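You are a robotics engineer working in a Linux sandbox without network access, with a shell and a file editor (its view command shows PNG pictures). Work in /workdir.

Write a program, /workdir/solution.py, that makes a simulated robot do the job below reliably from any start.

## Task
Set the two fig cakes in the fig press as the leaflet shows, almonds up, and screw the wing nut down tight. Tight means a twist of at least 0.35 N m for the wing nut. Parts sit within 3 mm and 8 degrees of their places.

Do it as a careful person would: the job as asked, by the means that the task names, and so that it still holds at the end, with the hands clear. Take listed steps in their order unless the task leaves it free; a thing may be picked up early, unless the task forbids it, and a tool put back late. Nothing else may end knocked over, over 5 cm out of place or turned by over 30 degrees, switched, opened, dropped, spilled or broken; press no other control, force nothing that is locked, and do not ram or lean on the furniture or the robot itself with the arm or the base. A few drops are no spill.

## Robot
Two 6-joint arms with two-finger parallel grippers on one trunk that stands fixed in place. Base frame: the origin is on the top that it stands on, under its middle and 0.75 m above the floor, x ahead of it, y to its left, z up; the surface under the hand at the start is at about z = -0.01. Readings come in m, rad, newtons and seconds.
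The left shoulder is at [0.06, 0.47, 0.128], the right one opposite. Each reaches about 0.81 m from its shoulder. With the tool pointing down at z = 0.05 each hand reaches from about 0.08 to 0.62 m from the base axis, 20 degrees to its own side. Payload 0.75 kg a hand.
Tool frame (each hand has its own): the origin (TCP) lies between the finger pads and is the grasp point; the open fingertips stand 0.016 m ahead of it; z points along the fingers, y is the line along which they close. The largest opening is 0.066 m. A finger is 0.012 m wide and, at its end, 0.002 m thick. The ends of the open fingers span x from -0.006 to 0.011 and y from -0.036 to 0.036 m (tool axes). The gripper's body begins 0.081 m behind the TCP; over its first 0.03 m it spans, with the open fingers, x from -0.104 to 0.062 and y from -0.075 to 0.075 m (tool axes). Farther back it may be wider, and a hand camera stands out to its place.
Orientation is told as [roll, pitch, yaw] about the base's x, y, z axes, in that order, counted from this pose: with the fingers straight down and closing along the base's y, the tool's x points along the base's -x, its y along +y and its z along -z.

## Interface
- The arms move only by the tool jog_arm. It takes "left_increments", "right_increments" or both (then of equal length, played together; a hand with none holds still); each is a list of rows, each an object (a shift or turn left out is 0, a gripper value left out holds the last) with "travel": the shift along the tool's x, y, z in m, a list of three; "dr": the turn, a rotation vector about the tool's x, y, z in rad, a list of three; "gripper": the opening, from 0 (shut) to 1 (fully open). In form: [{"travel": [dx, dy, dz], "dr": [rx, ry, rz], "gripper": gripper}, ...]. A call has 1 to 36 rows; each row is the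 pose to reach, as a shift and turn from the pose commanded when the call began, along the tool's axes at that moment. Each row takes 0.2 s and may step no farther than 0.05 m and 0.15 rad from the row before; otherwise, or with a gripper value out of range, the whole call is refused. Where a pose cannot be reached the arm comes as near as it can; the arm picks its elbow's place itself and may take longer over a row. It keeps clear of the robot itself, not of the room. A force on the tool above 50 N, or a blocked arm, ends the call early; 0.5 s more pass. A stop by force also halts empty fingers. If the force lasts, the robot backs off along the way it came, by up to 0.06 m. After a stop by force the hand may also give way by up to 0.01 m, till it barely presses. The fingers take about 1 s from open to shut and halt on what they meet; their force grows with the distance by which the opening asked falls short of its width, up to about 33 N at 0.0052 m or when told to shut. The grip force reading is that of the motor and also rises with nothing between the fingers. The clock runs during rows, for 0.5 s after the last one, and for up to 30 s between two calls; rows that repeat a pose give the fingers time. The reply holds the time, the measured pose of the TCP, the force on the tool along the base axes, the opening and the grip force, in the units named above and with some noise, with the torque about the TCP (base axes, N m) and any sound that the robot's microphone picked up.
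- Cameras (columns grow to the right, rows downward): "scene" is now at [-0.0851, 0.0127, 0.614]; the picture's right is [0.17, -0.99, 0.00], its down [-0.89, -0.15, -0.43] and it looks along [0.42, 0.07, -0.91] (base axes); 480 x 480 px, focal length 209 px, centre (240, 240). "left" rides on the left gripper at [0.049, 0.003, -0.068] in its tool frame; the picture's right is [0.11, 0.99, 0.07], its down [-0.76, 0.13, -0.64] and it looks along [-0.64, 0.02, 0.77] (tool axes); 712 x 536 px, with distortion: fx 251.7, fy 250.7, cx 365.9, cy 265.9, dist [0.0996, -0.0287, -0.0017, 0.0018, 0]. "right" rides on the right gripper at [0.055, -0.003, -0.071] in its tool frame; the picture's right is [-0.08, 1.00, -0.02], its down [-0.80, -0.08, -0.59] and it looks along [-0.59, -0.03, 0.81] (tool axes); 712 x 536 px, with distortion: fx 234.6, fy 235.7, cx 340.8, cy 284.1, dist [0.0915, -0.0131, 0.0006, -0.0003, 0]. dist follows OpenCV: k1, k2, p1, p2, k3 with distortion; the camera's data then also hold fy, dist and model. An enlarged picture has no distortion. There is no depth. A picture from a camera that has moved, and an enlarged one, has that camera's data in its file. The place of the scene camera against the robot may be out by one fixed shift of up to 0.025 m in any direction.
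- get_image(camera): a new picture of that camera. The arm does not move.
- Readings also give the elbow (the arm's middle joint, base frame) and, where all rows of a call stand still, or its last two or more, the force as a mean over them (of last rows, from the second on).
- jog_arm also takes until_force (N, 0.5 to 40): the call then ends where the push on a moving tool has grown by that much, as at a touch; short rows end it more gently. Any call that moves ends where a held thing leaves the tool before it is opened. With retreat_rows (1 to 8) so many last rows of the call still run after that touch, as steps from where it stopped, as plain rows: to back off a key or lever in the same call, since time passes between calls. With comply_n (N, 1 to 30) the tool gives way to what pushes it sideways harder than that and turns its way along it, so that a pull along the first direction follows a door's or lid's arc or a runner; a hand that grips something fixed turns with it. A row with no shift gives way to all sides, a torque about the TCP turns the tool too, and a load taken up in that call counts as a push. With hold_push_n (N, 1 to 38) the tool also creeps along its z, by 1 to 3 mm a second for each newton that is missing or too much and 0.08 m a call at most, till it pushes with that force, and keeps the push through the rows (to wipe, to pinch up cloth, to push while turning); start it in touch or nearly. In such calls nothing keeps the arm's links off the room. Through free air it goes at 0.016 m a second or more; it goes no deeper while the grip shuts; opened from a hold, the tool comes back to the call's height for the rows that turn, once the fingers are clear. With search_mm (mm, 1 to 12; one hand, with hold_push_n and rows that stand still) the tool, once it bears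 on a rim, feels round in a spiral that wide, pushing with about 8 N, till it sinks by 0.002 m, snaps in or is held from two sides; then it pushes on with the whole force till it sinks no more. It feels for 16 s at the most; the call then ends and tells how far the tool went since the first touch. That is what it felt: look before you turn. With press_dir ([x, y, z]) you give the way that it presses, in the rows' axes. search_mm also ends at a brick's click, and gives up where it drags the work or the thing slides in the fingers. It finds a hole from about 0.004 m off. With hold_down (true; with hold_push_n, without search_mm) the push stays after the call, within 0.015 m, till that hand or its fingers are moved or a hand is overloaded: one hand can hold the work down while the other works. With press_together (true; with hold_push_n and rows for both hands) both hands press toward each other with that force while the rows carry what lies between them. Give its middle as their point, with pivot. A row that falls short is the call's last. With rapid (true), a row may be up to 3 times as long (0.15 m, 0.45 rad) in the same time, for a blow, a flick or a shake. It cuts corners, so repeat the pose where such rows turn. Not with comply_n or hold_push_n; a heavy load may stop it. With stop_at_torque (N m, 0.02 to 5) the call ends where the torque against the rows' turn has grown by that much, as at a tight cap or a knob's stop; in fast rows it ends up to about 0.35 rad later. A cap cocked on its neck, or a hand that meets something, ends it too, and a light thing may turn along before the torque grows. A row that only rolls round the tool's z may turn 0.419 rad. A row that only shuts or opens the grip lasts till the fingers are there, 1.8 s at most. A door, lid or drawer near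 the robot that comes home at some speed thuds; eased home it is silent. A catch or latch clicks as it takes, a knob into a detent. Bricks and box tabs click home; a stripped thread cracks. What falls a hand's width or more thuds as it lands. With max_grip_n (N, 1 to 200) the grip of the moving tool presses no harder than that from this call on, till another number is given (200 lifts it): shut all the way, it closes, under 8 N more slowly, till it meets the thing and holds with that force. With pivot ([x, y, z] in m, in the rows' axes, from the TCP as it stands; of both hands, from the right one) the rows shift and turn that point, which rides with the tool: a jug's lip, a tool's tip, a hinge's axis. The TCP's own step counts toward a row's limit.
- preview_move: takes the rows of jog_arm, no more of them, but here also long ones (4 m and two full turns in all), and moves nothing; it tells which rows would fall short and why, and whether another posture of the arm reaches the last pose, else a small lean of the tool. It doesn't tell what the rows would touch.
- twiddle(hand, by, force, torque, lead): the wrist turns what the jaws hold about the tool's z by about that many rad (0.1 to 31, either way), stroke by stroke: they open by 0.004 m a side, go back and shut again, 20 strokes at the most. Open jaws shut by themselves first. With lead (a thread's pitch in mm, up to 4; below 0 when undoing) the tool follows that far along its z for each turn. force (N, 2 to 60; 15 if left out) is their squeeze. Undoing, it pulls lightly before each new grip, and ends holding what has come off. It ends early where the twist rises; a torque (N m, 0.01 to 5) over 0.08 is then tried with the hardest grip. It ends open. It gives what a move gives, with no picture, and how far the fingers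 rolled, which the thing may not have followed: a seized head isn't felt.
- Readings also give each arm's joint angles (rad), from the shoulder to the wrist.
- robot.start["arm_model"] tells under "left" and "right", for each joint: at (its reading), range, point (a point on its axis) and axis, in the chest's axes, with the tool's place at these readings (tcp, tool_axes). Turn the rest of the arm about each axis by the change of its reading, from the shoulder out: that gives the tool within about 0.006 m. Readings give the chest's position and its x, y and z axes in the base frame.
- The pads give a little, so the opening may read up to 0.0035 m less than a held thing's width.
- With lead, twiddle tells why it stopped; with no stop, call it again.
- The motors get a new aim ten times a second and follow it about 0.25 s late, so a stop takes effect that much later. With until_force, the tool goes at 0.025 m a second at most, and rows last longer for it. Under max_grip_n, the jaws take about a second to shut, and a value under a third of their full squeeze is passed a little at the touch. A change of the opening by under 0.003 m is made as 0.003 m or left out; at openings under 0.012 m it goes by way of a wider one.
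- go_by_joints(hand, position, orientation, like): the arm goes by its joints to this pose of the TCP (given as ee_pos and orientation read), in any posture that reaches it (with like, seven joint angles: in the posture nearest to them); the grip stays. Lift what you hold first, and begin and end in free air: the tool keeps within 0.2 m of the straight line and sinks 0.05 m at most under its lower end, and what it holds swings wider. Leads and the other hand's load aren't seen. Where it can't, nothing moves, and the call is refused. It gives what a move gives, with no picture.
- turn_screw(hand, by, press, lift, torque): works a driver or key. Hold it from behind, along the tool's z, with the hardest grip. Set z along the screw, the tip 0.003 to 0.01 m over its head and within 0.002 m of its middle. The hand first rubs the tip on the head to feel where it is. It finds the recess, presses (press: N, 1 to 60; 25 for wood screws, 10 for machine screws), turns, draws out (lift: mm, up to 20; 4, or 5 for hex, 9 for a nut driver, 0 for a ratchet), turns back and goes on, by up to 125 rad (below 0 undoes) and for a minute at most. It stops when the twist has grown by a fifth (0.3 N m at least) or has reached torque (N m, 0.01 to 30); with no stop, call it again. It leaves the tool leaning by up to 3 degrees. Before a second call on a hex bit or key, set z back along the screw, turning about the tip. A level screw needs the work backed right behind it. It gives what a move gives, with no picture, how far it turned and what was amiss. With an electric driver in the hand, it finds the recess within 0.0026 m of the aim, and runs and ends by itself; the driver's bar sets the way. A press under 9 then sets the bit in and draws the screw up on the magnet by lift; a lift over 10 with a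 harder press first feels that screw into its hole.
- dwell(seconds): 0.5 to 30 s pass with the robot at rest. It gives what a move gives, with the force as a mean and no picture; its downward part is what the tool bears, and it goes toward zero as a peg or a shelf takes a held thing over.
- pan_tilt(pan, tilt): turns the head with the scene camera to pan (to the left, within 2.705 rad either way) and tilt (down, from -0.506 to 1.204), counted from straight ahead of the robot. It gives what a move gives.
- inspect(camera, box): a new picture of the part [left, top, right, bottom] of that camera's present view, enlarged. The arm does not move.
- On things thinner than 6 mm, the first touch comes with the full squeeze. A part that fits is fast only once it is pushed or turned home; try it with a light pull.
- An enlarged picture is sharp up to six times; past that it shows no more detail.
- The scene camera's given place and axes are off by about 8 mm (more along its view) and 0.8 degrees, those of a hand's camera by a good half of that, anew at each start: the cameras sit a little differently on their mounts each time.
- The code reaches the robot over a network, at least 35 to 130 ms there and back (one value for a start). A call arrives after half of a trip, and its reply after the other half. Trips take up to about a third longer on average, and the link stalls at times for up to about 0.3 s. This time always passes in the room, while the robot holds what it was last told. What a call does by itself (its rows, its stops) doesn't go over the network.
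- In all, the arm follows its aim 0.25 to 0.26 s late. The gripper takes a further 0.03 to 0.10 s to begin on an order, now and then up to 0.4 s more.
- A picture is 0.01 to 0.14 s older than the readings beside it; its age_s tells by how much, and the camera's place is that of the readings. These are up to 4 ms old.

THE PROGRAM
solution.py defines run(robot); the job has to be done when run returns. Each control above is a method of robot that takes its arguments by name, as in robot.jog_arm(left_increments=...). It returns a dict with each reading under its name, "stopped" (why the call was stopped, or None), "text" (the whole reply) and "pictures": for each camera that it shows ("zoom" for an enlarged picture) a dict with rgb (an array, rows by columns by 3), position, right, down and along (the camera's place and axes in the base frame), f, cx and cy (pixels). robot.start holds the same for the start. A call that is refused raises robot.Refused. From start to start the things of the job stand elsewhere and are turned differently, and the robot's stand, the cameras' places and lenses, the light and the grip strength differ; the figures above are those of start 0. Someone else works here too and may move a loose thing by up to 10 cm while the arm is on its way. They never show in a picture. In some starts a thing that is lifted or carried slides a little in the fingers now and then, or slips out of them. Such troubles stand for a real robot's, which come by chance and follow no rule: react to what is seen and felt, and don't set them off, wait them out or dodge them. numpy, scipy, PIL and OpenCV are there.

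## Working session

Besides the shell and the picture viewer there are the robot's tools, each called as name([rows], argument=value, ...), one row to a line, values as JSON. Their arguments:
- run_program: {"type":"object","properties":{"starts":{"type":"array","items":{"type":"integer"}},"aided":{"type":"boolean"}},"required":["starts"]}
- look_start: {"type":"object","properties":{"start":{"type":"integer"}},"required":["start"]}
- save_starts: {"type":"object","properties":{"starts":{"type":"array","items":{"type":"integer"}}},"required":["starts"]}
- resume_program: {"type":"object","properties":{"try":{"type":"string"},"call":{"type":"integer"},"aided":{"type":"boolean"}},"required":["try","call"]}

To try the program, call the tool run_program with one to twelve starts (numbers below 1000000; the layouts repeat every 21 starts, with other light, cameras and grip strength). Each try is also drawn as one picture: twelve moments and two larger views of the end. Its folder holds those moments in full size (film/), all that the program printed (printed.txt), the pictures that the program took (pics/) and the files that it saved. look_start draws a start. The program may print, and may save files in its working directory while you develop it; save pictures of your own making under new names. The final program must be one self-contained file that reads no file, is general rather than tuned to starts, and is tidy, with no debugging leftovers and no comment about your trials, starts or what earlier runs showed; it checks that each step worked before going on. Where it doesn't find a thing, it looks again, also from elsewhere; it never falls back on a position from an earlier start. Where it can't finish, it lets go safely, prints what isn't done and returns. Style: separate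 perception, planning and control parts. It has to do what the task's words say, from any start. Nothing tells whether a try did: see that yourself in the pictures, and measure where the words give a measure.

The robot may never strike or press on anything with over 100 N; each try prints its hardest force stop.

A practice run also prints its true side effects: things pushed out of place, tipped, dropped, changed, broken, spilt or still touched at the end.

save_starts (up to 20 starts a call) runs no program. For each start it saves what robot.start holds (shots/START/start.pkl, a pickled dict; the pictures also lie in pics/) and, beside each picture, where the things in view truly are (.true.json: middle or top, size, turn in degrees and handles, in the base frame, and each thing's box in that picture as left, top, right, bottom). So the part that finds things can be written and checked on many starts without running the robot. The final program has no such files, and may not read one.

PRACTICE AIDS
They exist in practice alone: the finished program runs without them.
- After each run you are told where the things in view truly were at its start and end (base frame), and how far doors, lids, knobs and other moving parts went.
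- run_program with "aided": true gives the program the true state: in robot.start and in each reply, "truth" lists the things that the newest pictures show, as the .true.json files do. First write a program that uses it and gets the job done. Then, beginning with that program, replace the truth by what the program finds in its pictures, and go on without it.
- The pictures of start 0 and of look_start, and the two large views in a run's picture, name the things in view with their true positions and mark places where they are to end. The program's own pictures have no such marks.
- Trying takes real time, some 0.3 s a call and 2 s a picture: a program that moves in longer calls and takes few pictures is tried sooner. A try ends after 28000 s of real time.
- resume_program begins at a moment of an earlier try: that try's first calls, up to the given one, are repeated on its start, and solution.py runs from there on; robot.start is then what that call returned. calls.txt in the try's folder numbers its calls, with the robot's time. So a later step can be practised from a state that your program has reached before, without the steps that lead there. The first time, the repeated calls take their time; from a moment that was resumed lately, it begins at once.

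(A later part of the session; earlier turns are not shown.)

```bash
cd /workdir && grep "TRUTH\|twist ->" runs/017_start8/out.txt | cut -c1-200 | tail -60; echo; grep "TRUTH\|twist ->" runs/019_start8/out.txt | cut -c1-200 | tail -50; cat shots/8/pics/*scene.true.json | head -c 900
```

```text
 886  TRUTH [('base', [0.215, 0.069, 0.072], 38.0, 0, [-0.007, 0.152]), ('sher', [0.215, 0.069, 0.132], -172.0, 0, [0.129, 0.134]), (' nut', [0.215, 0.069, 0.153], -141.0, 0, [0.141, 0.165])]
 899  TRUTH [('base', [0.217, 0.067, 0.072], 37.0, 0, [-0.007, 0.152]), ('sher', [0.217, 0.067, 0.132], -173.0, 0, [0.129, 0.134]), (' nut', [0.217, 0.067, 0.152], 53.0, 0, [0.14, 0.165])]
 936  TRUTH [('base', [0.217, 0.069, 0.072], 36.0, 0, [-0.007, 0.152]), ('sher', [0.217, 0.069, 0.132], -173.0, 0, [0.129, 0.134]), (' nut', [0.217, 0.069, 0.151], -129.0, 0, [0.138, 0.163])]
 976  TRUTH [('base', [0.216, 0.07, 0.072], 36.0, 0, [-0.007, 0.152]), ('sher', [0.217, 0.07, 0.132], -173.0, 0, [0.129, 0.134]), (' nut', [0.216, 0.07, 0.149], 50.0, 0, [0.137, 0.161])]
1017  TRUTH [('base', [0.217, 0.069, 0.072], 36.0, 0, [-0.007, 0.152]), ('sher', [0.218, 0.069, 0.132], -174.0, 0, [0.129, 0.134]), (' nut', [0.217, 0.069, 0.147], -130.0, 0, [0.135, 0.159])]
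1031  TRUTH [('base', [0.217, 0.07, 0.072], 35.0, 0, [-0.007, 0.152]), ('sher', [0.216, 0.07, 0.131], -167.0, 0, [0.129, 0.134]), (' nut', [0.217, 0.07, 0.146], -124.0, 0, [0.134, 0.158])]
1036  TRUTH [('base', [0.217, 0.07, 0.072], 30.0, 0, [-0.007, 0.152]), ('sher', [0.216, 0.071, 0.131], -173.0, 0, [0.129, 0.134]), (' nut', [0.217, 0.07, 0.146], -131.0, 0, [0.134, 0.158])]
1040  TRUTH [('base', [0.218, 0.07, 0.072], 17.0, 0, [-0.007, 0.152]), ('sher', [0.218, 0.07, 0.131], 174.0, 0, [0.129, 0.134]), (' nut', [0.218, 0.07, 0.146], -145.0, 0, [0.134, 0.158])]
1044  TRUTH [('base', [0.219, 0.07, 0.072], 15.0, 0, [-0.007, 0.152]), ('sher', [0.218, 0.07, 0.131], 173.0, 0, [0.129, 0.134]), (' nut', [0.219, 0.07, 0.146], -146.0, 0, [0.134, 0.158])]
1048  TRUTH [('base', [0.219, 0.069, 0.072], 15.0, 0, [-0.007, 0.152]), ('sher', [0.218, 0.07, 0.131], 173.0, 0, [0.129, 0.134]), (' nut', [0.219, 0.069, 0.146], -146.0, 0, [0.134, 0.158])]
1051  TRUTH [('base', [0.219, 0.069, 0.072], 15.0, 0, [-0.007, 0.152]), ('sher', [0.219, 0.069, 0.131], 172.0, 0, [0.129, 0.134]), (' nut', [0.219, 0.069, 0.146], -147.0, 0, [0.134, 0.158])]

1104   twist -> z 150.5 miss [  0.6   4.  -20.3] q6 59 Fz 18 Tz 0.19 w 18.2
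1105   twist -> z 150.4 miss [  0.9   3.5 -20.2] q6 63 Fz 15 Tz 0.10 w 17.8
1106   twist -> z 150.4 miss [  0.9   3.5 -20.2] q6 66 Fz 20 Tz 0.11 w 17.8
1107   twist -> z 150.4 miss [  1.    3.3 -20.2] q6 69 Fz 15 Tz 0.09 w 17.8
1108   twist -> z 150.4 miss [  1.    3.3 -20.2] q6 72 Fz 20 Tz 0.09 w 17.8
1109   twist -> z 150.4 miss [  1.1   3.2 -20.2] q6 75 Fz 20 Tz 0.10 w 17.8
1110   twist -> z 150.3 miss [  1.1   3.1 -20.1] q6 78 Fz 16 Tz 0.09 w 17.8
1111   twist -> z 150.3 miss [  1.2   3.  -20.1] q6 81 Fz 17 Tz 0.12 w 17.8
1112   twist -> z 150.1 miss [  1.1   3.  -19.9] q6 84 Fz 17 Tz 0.14 w 17.8
1113   twist -> z 150.1 miss [  1.1   2.9 -19.9] q6 87 Fz 15 Tz 0.14 w 17.8
1114   twist -> z 150.2 miss [  1.1   2.8 -20. ] q6 89 Fz 20 Tz 0.33 w 17.8
1115   twist -> z 150.3 miss [  1.    2.8 -20.1] q6 90 Fz 18 Tz 0.68 w 18.2
1116   twist -> z 150.3 miss [  0.8   2.8 -20.1] q6 91 Fz 16 Tz 0.73 w 18.2
1117   twist -> z 150.1 miss [  0.7   2.6 -19.9] q6 95 Fz 15 Tz 0.21 w 18.2
1118   twist -> z 150.4 miss [  0.6   2.5 -20.2] q6 99 Fz 18 Tz 0.15 w 17.8
1119   twist -> z 150.4 miss [  0.6   2.5 -20.2] q6 102 Fz 17 Tz 0.10 w 17.8
1120   twist -> z 150.4 miss [  0.5   2.5 -20.2] q6 105 Fz 17 Tz 0.09 w 17.8
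1121   twist -> z 150.3 miss [  0.5   2.4 -20.1] q6 108 Fz 20 Tz 0.14 w 17.8
1122   twist -> z 150.3 miss [  0.5   2.4 -20.1] q6 111 Fz 21 Tz 0.13 w 17.8
1123   twist -> z 150.3 miss [  0.4   2.3 -20.1] q6 114 Fz 19 Tz 0.12 w 17.8
1124   twist -> z 150.3 miss [  0.4   2.3 -20.1] q6 117 Fz 18 Tz 0.08 w 17.8
1125   twist -> z 150.3 miss [  0.3   2.3 -20.1] q6 120 Fz 19 Tz 0.15 w 17.8
1126   twist -> z 150.5 miss [  0.3   2.3 -20.3] q6 121 Fz 18 Tz 0.50 w 17.8
1127   twist -> z 150.3 miss [  0.    2.5 -20.1] q6 122 Fz 15 Tz 0.69 w 18.2
1128   twist -> z 150.3 miss [ -0.2   2.6 -20.1] q6 123 Fz 15 Tz 0.71 w 18.4
1129   twist -> z 150.3 miss [ -0.4   2.7 -20.1] q6 124 Fz 15 Tz 0.82 w 18.5
1130   twist -> z 150.3 miss [ -0.4   2.7 -20.1] q6 125 Fz 17 Tz 0.71 w 18.5
1131   twist -> z 150.2 miss [ -0.9   2.5 -20. ] q6 131 Fz 20 Tz 0.15 w 18.0
1132   twist -> z 150.1 miss [ -1.    2.5 -19.9] q6 134 Fz 16 Tz 0.11 w 17.8
1133   twist -> z 150.1 miss [ -1.    2.5 -19.9] q6 136 Fz 16 Tz 0.17 w 17.8
1134   twist -> z 150.2 miss [ -1.1   2.4 -20. ] q6 139 Fz 19 Tz 0.30 w 17.8
1135   twist -> z 150.4 miss [ -1.1   2.5 -20.2] q6 139 Fz 15 Tz 0.75 w 17.8
1136   twist -> z 150.3 miss [ -1.1   2.5 -20.1] q6 140 Fz 16 Tz 0.79 w 18.0
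1137   twist -> z 150.2 miss [ -1.2   2.5 -20. ] q6 140 Fz 17 Tz 0.94 w 18.0
1138   twist -> z 150.2 miss [ -1.2   2.6 -20. ] q6 141 Fz 15 Tz 0.98 w 18.2
1139   twist -> z 150.2 miss [ -1.3   2.6 -20. ] q6 141 Fz 17 Tz 1.09 w 18.2
1140   TRUTH [('base', [0.223, 0.058, 0.072], -96.0, 0, [-0.007, 0.152]), ('sher', [0.223, 0.058, 0.131], 58.0, 0, [0.129, 0.134]), (' nut', [0.223, 0.058, 0.146], 8.0, 0, [0.133, 0.158])]
1142   twist -> z 150.2 miss [ -1.3   2.6 -20. ] q6 142 Fz 17 Tz 1.14 w 18.2
1143   twist -> z 150.2 miss [ -1.3   2.6 -20. ] q6 143 Fz 17 Tz 1.22 w 18.2
1144   twist -> z 150.2 miss [ -1.4   2.6 -20. ] q6 143 Fz 20 Tz 1.43 w 18.4
1145   TRUTH [('base', [0.223, 0.058, 0.072], -96.0, 0, [-0.007, 0.152]), ('sher', [0.223, 0.058, 0.131], 57.0, 0, [0.129, 0.134]), (' nut', [0.223, 0.058, 0.146], 7.0, 0, [0.133, 0.158])]
1147   twist -> z 150.2 miss [ -1.4   2.6 -20. ] q6 145 Fz 17 Tz 1.48 w 18.4
1148   twist -> z 150.2 miss [ -1.2   2.8 -20. ] q6 148 Fz 17 Tz 1.12 w 18.4
1149   twist -> z 150.2 miss [ -1.2   2.8 -20. ] q6 148 Fz 18 Tz 1.48 w 18.4
1150   twist -> z 150.3 miss [ -1.2   2.9 -20.1] q6 149 Fz 20 Tz 1.53 w 18.4
1151   twist -> z 150.4 miss [ -1.    3.3 -20.2] q6 153 Fz 19 Tz 1.08 w 18.5
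1152   twist -> z 150.3 miss [ -1.    3.7 -20.1] q6 156 Fz 18 Tz 1.07 w 18.4
1153   twist -> z 150.2 miss [ -1.    3.7 -20. ] q6 157 Fz 19 Tz 1.39 w 18.4
1154   TRUTH [('base', [0.223, 0.056, 0.072], -106.0, 0, [-0.007, 0.152]), ('sher', [0.223, 0.057, 0.131], 47.0, 0, [0.129, 0.134]), (' nut', [0.223, 0.056, 0.146], -7.0, 0, [0.133, 0.158])]
1161  TRUTH [('base', [0.224, 0.058, 0.072], -107.0, 0, [-0.007, 0.152]), ('sher', [0.225, 0.058, 0.131], 47.0, 0, [0.129, 0.134]), (' nut', [0.224, 0.058, 0.146], -7.0, 0, [0.134, 0.158])]
{"time_s": 0.0, "things": [{"name": "press base", "centre": [0.217, 0.069, 0.072], "size": [0.236, 0.104, 0.158], "yaw": -95.0, "tilt": 0, "foot_top_z": [-0.007, 0.152], "box": [199, 235, 282, 289]}, {"name": "steel mould", "centre": [0.101, 0.306, 0.016], "size": [0.056, 0.056, 0.045], "yaw": -55.0, "tilt": 0, "foot_top_z": [-0.007, 0.039], "box": [140, 270, 165, 294]}, {"name": "fig cake", "centre": [0.164, -0.14, 0.016], "size": [0.047, 0.047, 0.026], "yaw": 153.0, "tilt": 0, "foot_top_z": [0.003, 0.03], "box": [300, 280, 320, 299]}, {"name": "wooden follower", "centre": [0.173, 0.332, 0.015], "size": [0.048, 0.048, 0.044], "yaw": -91.0, "tilt": 0, "foot_top_z": [-0.007, 0.037], "box": [145, 250, 164, 269]}, {"name": "steel mould", "centre": [0.313, -0.149, 0.016], "size": [0.056, 0.056, 0.045], "yaw": -77.0, "tilt": 0, "foot_top_z": [-0.007, 0.039], "box": [303, 235, 325, 257]}, {"na
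```

```bash
cd /workdir && ls runs; grep -il "turned back" runs/*/*.txt runs/*/*.json 2>/dev/null; ls runs/019_start8 | grep -v "^f[0-9]"; cat tools/tight.py
```

```text
002_start1
003_start1
005_start0
006_start0
006_start4
006_start9
007_start10
007_start8
007_start9
008_start8
009_start8
010_start19
011_start5
011_start8
012_start5
012_start8
013_start1
013_start2
013_start5
013_start8
014_start1
014_start2
014_start5
014_start8
015_start2
015_start5
015_start8
016_start8
017_start8
018_start8
019_start8
020_start8
021_start8
022_start8
023_start8
024_start8
025_start11
025_start3
025_start6
025_start7
026_start11
026_start3
026_start6
026_start7
027_start11
027_start12
027_start13
027_start14
027_start15
027_start3
028_start13
029_start13
calls.txt
ck_screw.pkl
film
film.png
fits.pkl
out.txt
pics
printed.txt
solution.py
start.pkl
"""compact trace of the tightening"""
import sys,re
for run in sys.argv[1:]:
    on=False; out=[]
    for l in open('/workdir/runs/%s/out.txt'%run):
        l=re.sub(r'\[ +','[',re.sub(' +',' ',l.strip()))
        if 'torque grew' in l: on=True; out.append('\n STOP@'+l.split()[0])
        elif not on: continue
        m=re.search(r'twist -> z (\S+) miss \[(\S+) (\S+) ([^\] ]+) ?\] q6 (\S+) Fz (\S+) Tz (\S+)',l)
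        if m: out.append('%s:%d/%s/%.0f'%(m[5],float(m[7])*100,m[6],(float(m[2])**2+float(m[3])**2)**.5))
        elif 'press_yaw' in l: out.append('<%s>'%l.split()[-1])
        elif re.search('push_down|tighten|TROUBLE|rise|finish',l): out.append('{%s}'%(l[:12]+l[-75:] if 'rise' in l else l[:90]))
    print(run,*out)
```

```bash
cd /workdir && for r in 018 019 020 021 022 023 024; do echo "== $r"; grep "twist ->" runs/${r}_start8/out.txt | sed -E 's/.*q6 (\S+) Fz (\S+) Tz (\S+).*/\1:\3/' | tr '\n' ' ' | cut -c1-1100; echo; done; python3 tools/tight.py 026_start6 026_start7 | cut -c1-700
```

```text
== 018

== 019
80:0.02 -100:-0.03 80:0.05 -100:-0.02 80:0.03 -100:-0.01 80:0.02 -100:-0.04 80:0.04 -100:0.01 80:0.05 -100:-0.01 80:0.05 -100:-0.03 79:0.03 -100:0.00 80:0.04 -101:-0.03 80:0.03 -100:-0.01 80:0.09 -100:-0.02 -38:-0.23 -39:-0.12 -39:-0.14 -39:-0.10 -39:-0.06 -38:0.15 -38:0.22 -37:0.20 -35:0.13 -35:0.22 -33:0.17 -32:0.14 -32:0.24 -31:0.26 -30:0.18 -29:0.28 -28:0.28 -27:0.28 -26:0.18 -25:0.26 -24:0.19 -23:0.28 -22:0.19 -21:0.33 -20:0.21 -19:0.31 -18:0.25 -17:0.29 -16:0.30 -15:0.25 -14:0.25 -13:0.25 -12:0.22 -11:0.20 -9:0.21 -8:0.22 -7:0.24 -6:0.17 -4:0.20 -3:0.20 -1:0.17 0:0.16 1:0.13 3:0.15 5:0.16 6:0.11 8:0.10 9:0.11 11:0.11 13:0.15 14:0.27 14:0.31 16:0.19 16:0.41 17:0.40 17:0.43 18:0.38 20:0.46 21:0.48 22:0.48 23:0.50 24:0.49 25:0.50 26:0.50 27:0.51 27:0.55 28:0.56 30:0.59 31:0.64 33:0.63 33:0.68 38:0.09 41:0.05 43:0.09 47:0.08 49:0.17 49:0.63 50:0.71 51:0.79 51:0.82 53:0.78 54:0.84 59:0.19 63:0.10 66:0.11 69:0.09 72:0.09 75:0.10 78:0.09 81:0.12 84:0.14 87:0.14 89:0.33 90:0.68 91:0.73 95:0.21 99:0.15 102:0.10 105:0.09 108:0.14 111:0.13 114:0.12 117:0.08 120:0.15 121:0.50 122:0.69 123:

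== 020

== 021

== 022

== 023

== 024

026_start6 
 STOP@1012 39:-19/1/0 <-0.4> 38:-17/0/0 38:-11/8/0 38:-13/9/0 38:-9/11/0 38:-9/11/0 40:21/15/0 44:23/13/0 48:25/16/0 52:24/16/0 <-0.6> 55:27/17/0 59:32/17/0 63:32/12/0 <-0.5> 67:37/14/0 71:38/19/0 74:37/20/0 <-0.6> 78:47/16/0 81:46/18/1 84:50/19/1 <-0.9> 87:52/14/1 90:53/20/1 92:57/20/1 <-0.9> 95:52/19/2 98:50/20/2 101:45/20/3 <-0.8> 105:39/18/3 110:15/18/4 <-0.8> 114:23/16/5 117:48/15/5 119:60/16/5 121:63/16/5 123:64/15/5 <-0.9> 125:68/18/5 127:70/16/5 128:72/16/5 130:77/14/5 131:76/18/5 <-1.0> 133:77/16/5 134:79/19/5 135:84/19/5 135:84/18/5 140:35/18/5 <-0.9> 143:38/19/5 144:93/18/5 144:97/19/5 145:101/19/5 {1082 tighten -> True} {1088 rise ->8:0.9/4.2/-6 174:1.0/2.6/-5 183:0.6/2.0/-6 196:
026_start7 
 STOP@940 -39:-11/3/0 <-0.3> -39:-7/4/0 -39:-3/7/1 -39:3/10/0 -39:0/11/0 -37:28/8/0 -33:32/14/1 -29:34/13/1 -25:38/18/1 <-0.4> -22:43/16/1 -19:42/14/1 -15:43/18/1 <-0.7> -12:39/17/0 -7:30/16/0 <-0.8> -2:14/17/1 2:20/18/1 4:33/17/1 8:45/16/2 <-1.2> 11:52/18/2 13:62/19/2 15:62/17/2 17:65/17/2 <-1.2> 19:69/14/2 21:72/18/2 22:73/18/3 24:77/17/3 25:81/18/3 26:84/17/3 <-1.1> 27:83/18/3 28:86/19/3 29:91/18/3 29:96/18/3 30:95/19/3 32:96/18/3 32:99/18/3 33:98/19/3 34:101/21/4 <-1.2> {995 tighten -> True} {1001 rise ->8:0.1/4.5/-5 184:0.4/3.9/-5 193:0.7/1.7/-5 206:1.2/0.6/-4 F=[0.3 -0.5 -4.5]} {1007 finish -> nut at [-5.3 -3.6 148.9]}
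```

```bash
cd /workdir && for r in 020 021 022 023 024; do echo "== $r"; tail -n +$(grep -n "^def main" runs/${r}_start8/solution.py | tail -1 | cut -d: -f1) runs/${r}_start8/solution.py | cut -c1-220 | head -30; head -3 runs/${r}_start8/calls.txt; wc -l runs/${r}_start8/out.txt; done
```

```text
== 020
1 1.8 s jog_arm
2 3.1 s go_by_joints
3 5.2 s jog_arm
308 runs/020_start8/out.txt
== 021
1 1.8 s jog_arm
2 3.1 s go_by_joints
3 5.2 s jog_arm
0 runs/021_start8/out.txt
== 022
1 1.8 s jog_arm
2 3.1 s go_by_joints
3 5.2 s jog_arm
0 runs/022_start8/out.txt
== 023
1 1.8 s jog_arm
2 3.1 s go_by_joints
3 5.2 s jog_arm
32 runs/023_start8/out.txt
== 024
1 1.8 s jog_arm
2 3.1 s go_by_joints
3 5.2 s jog_arm
32 runs/024_start8/out.txttail: invalid number of lines: ‘+’
tail: invalid number of lines: ‘+’
tail: invalid number of lines: ‘+’
tail: invalid number of lines: ‘+’
tail: invalid number of lines: ‘+’
```

```bash
cd /workdir && ls -t exp; for r in 020 021 022 023 024; do echo "== $r"; ls runs/${r}_start8 | grep -v "^f[0-9]" | tr '\n' ' '; tail -2 runs/${r}_start8/calls.txt; tail -5 runs/${r}_start8/printed.txt | cut -c1-400; done; tail -22 runs/024_start8/solution.py | cut -c1-200; cat runs/023_start8/out.txt | cut -c1-120 | head -8
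```

```text
p2.py
p1.py
debug.py
n1.py
e3.py
common.py
e2.py
e1.py
== 020
calls.txt film film.png out.txt pics printed.txt solution.py 1100 1278.2 s jog_arm
1101 1278.9 s jog_arm
== 021
calls.txt film film.png out.txt pics printed.txt solution.py 1087 1268.5 s get_image
1088 1268.5 s get_image
                                        ~~~~^^^^^^^^^^^^
  File "solution.py", line 8, in show
    print(tag, 'T', r['left_wrist_torque'][2], 'Fz', r['left_force'][2], 'q %.1f' % -np.degrees(r['left_joint angles'][-1]), 'z', r['left_ee_pos'][2], 'w', r['left_grip_width'], {t['name'][-4:]: t['yaw'] for t in T if t['name'] in ('wing nut', 'press base', 'brass washer', 'press spring')}, extra, file=f)
                    ~^^^^^^^^^^^^^^^^^^^^^
KeyError: 'left_wrist_torque'
== 022
calls.txt film film.png out.txt pics printed.txt solution.py 1145 1311.5 s get_image
1146 1311.5 s get_image
                                        ~~~~^^^^^^^^^^^^
  File "solution.py", line 8, in show
    print(tag, 'T', r['left_wrist_torque'][2], 'Fz', r['left_force'][2], 'q %.1f' % -np.degrees(r['left_joint angles'][-1]), 'z', r['left_ee_pos'][2], 'w', r['left_grip_width'], {t['name'][-4:]: t['yaw'] for t in T if t['name'] in ('wing nut', 'press base', 'brass washer', 'press spring')}, extra, file=f)
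                    ~^^^^^^^^^^^^^^^^^^^^^
KeyError: 'left_wrist_torque'
== 023
calls.txt film film.png out.txt pics printed.txt solution.py 1118 1291.2 s jog_arm
1119 1291.9 s jog_arm
== 024
calls.txt film film.png out.txt pics printed.txt solution.py 1176 1334.8 s jog_arm
1177 1335.6 s jog_arm
import numpy as np
def run(robot):
    f = open('out.txt', 'w')
    def show(tag, r):
        T = r['truth']
        T = T if isinstance(T, list) else sum((v if isinstance(v, list) else v.get('things', []) for v in T.values() if isinstance(v, (list, dict))), [])
        extra = [l for l in r['text'].split('\n') if not l.startswith(('left', 'right', 'chest', 'head', 'clock'))]
        print(tag, 'T', r['left_wrist_torque'][2], 'Fz', r['left_force'][2], 'q %.1f' % -np.degrees(r['left_joint angles'][-1]), 'z', r['left_ee_pos'][2], 'w', r['left_grip_width'], {t['name'][-4:]: t
    robot.get_image(camera='left'); r = robot.dwell(seconds=0.5); show('start', r)
    print([t for t in (r['truth'] if isinstance(r['truth'], list) else []) if 'nut' in t['name']], file=f)
    for k in range(30):
        show(k, robot.jog_arm(left_increments=[{"dr": [0, 0, np.radians(-2.5)]}]))
start T 0.32 Fz 19.9 q 32.3 z 0.1516 w 0.018 {'base': -96.0, 'ring': 144.0, 'sher': 58.0, ' nut': 115.0} []
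[{'name': 'wing nut', 'centre': [0.222, 0.059, 0.146], 'size': [0.051, 0.019, 0.025], 'yaw': 115.0, 'tilt': 0, 'foot_top
0 T 0.02 Fz 16.2 q 32.0 z 0.1517 w 0.018 {'base': -96.0, 'ring': 144.0, 'sher': 58.0, ' nut': 115.0} []
1 T -0.26 Fz 16.9 q 31.3 z 0.1517 w 0.0178 {'base': -96.0, 'ring': 144.0, 'sher': 58.0, ' nut': 115.0} []
2 T -0.31 Fz 16.9 q 29.1 z 0.1517 w 0.0178 {'base': -96.0, 'ring': 144.0, 'sher': 58.0, ' nut': 117.0} []
3 T -0.37 Fz 19.4 q 27.1 z 0.1517 w 0.0178 {'base': -96.0, 'ring': 144.0, 'sher': 58.0, ' nut': 117.0} []
4 T -0.39 Fz 13.5 q 24.5 z 0.1517 w 0.018 {'base': -96.0, 'ring': 144.0, 'sher': 58.0, ' nut': 117.0} []
5 T -0.38 Fz 14.7 q 22.0 z 0.1517 w 0.018 {'base': -96.0, 'ring': 144.0, 'sher': 58.0, ' nut': 119.0} []
```

```bash
cd /workdir && for r in 023 024; do echo "== $r"; grep " T " runs/${r}_start8/out.txt | sed -E "s/.* T (\S+) .* q (\S+) .*'sher': (\S+), ' nut': (\S+)\}.*/\2:\1:n\4/" | tr '\n' ' '; echo; done; sed -n 2p runs/024_start8/out.txt; cat runs/020_start8/solution.py | head -20 | cut -c1-200; grep "twist ->\|TRUTH" runs/019_start8/out.txt | awk '$1>=1080 && $1<=1095' | cut -c1-120
```

```text
== 023
32.3:0.32:n115.0 32.0:0.02:n115.0 31.3:-0.26:n115.0 29.1:-0.31:n117.0 27.1:-0.37:n117.0 24.5:-0.39:n117.0 22.0:-0.38:n119.0 19.4:-0.37:n119.0 15.5:-0.09:n121.0 13.0:-0.05:n124.0 10.3:-0.05:n127.0 7.9:-0.08:n129.0 5.2:-0.07:n132.0 3.3:-0.12:n134.0 0.5:-0.1:n137.0 -1.9:-0.07:n139.0 -4.7:-0.14:n142.0 -7.0:-0.08:n144.0 -9.6:-0.06:n147.0 -12.0:-0.12:n149.0 -14.8:-0.09:n152.0 -17.0:-0.12:n154.0 -19.4:-0.08:n156.0 -22.1:-0.11:n159.0 -24.6:-0.08:n162.0 -27.2:-0.02:n164.0 -29.9:-0.04:n167.0 -32.3:-0.08:n169.0 -34.4:-0.07:n171.0 -37.4:-0.1:n174.0 -39.8:-0.05:n177.0 
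== 024
144.0:1.27:n6.0 144.2:0.89:n6.0 144.2:0.6:n6.0 143.7:0.25:n6.0 142.2:-0.01:n6.0 140.4:-0.14:n6.0 138.6:-0.26:n6.0 136.6:-0.3:n6.0 133.7:-0.28:n6.0 131.2:-0.32:n6.0 128.8:-0.29:n6.0 126.0:-0.27:n6.0 122.3:-0.02:n6.0 119.7:-0.06:n6.0 117.5:-0.07:n6.0 115.3:-0.1:n6.0 113.0:-0.14:n6.0 110.5:-0.17:n6.0 108.4:-0.23:n6.0 104.9:-0.05:n6.0 101.9:-0.06:n6.0 100.2:-0.08:n6.0 96.9:0.04:n6.0 94.3:0.02:n6.0 92.6:-0.1:n6.0 91.6:-0.33:n6.0 90.8:-0.59:n6.0 89.9:-0.96:n7.0 85.9:-0.64:n10.0 85.4:-0.99:n10.0 83.5:-1.08:n10.0 
[{'name': 'wing nut', 'centre': [0.223, 0.058, 0.146], 'size': [0.051, 0.019, 0.025], 'yaw': 6.0, 'tilt': 0, 'foot_top_z': [0.133, 0.158]}]
import numpy as np
def run(robot):
    f = open('out.txt', 'w')
    for k in range(14):
        r = robot.jog_arm(left_increments=[{"dr": [0, 0, np.radians(1.5)]}])
        print(k, r['left_wrist_torque'], r['left_force'], r['left_joint angles'][-1], [key for key in r if not key.startswith(('left', 'right'))], file=f)
        print(r['text'], file=f)
1080   twist -> z 150.4 miss [ -0.3   4.5 -20.2] q6 25 Fz 18 Tz 0.50 w 18.0
1081   twist -> z 150.4 miss [ -0.3   4.5 -20.2] q6 26 Fz 19 Tz 0.50 w 18.0
1082   twist -> z 150.5 miss [ -0.    4.4 -20.3] q6 27 Fz 18 Tz 0.51 w 18.0
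1083   twist -> z 150.5 miss [ -0.    4.4 -20.3] q6 27 Fz 19 Tz 0.55 w 18.0
1084   twist -> z 150.5 miss [ -0.    4.4 -20.3] q6 28 Fz 18 Tz 0.56 w 18.0
1085   twist -> z 150.5 miss [  0.1   4.4 -20.3] q6 30 Fz 20 Tz 0.59 w 18.0
1086   twist -> z 150.4 miss [  0.1   4.4 -20.2] q6 31 Fz 18 Tz 0.64 w 18.0
1087   TRUTH [('base', [0.222, 0.059, 0.072], -96.0, 0, [-0.007, 0.152]), ('sher', [0.222, 0.06, 0.131], 58.0, 0, [0.129
1089   twist -> z 150.4 miss [  0.1   4.4 -20.2] q6 33 Fz 19 Tz 0.63 w 18.0
1090   twist -> z 150.4 miss [  0.1   4.5 -20.2] q6 33 Fz 18 Tz 0.68 w 18.0
1091   twist -> z 150.4 miss [  0.4   4.4 -20.2] q6 38 Fz 20 Tz 0.09 w 18.0
1092   twist -> z 150.5 miss [  0.5   4.5 -20.3] q6 41 Fz 18 Tz 0.05 w 18.0
1093   twist -> z 150.5 miss [  0.6   4.5 -20.3] q6 43 Fz 20 Tz 0.09 w 18.0
1094   twist -> z 150.5 miss [  0.7   4.4 -20.3] q6 47 Fz 20 Tz 0.08 w 17.8
1095   twist -> z 150.5 miss [  0.8   4.3 -20.3] q6 49 Fz 20 Tz 0.17 w 17.8
```

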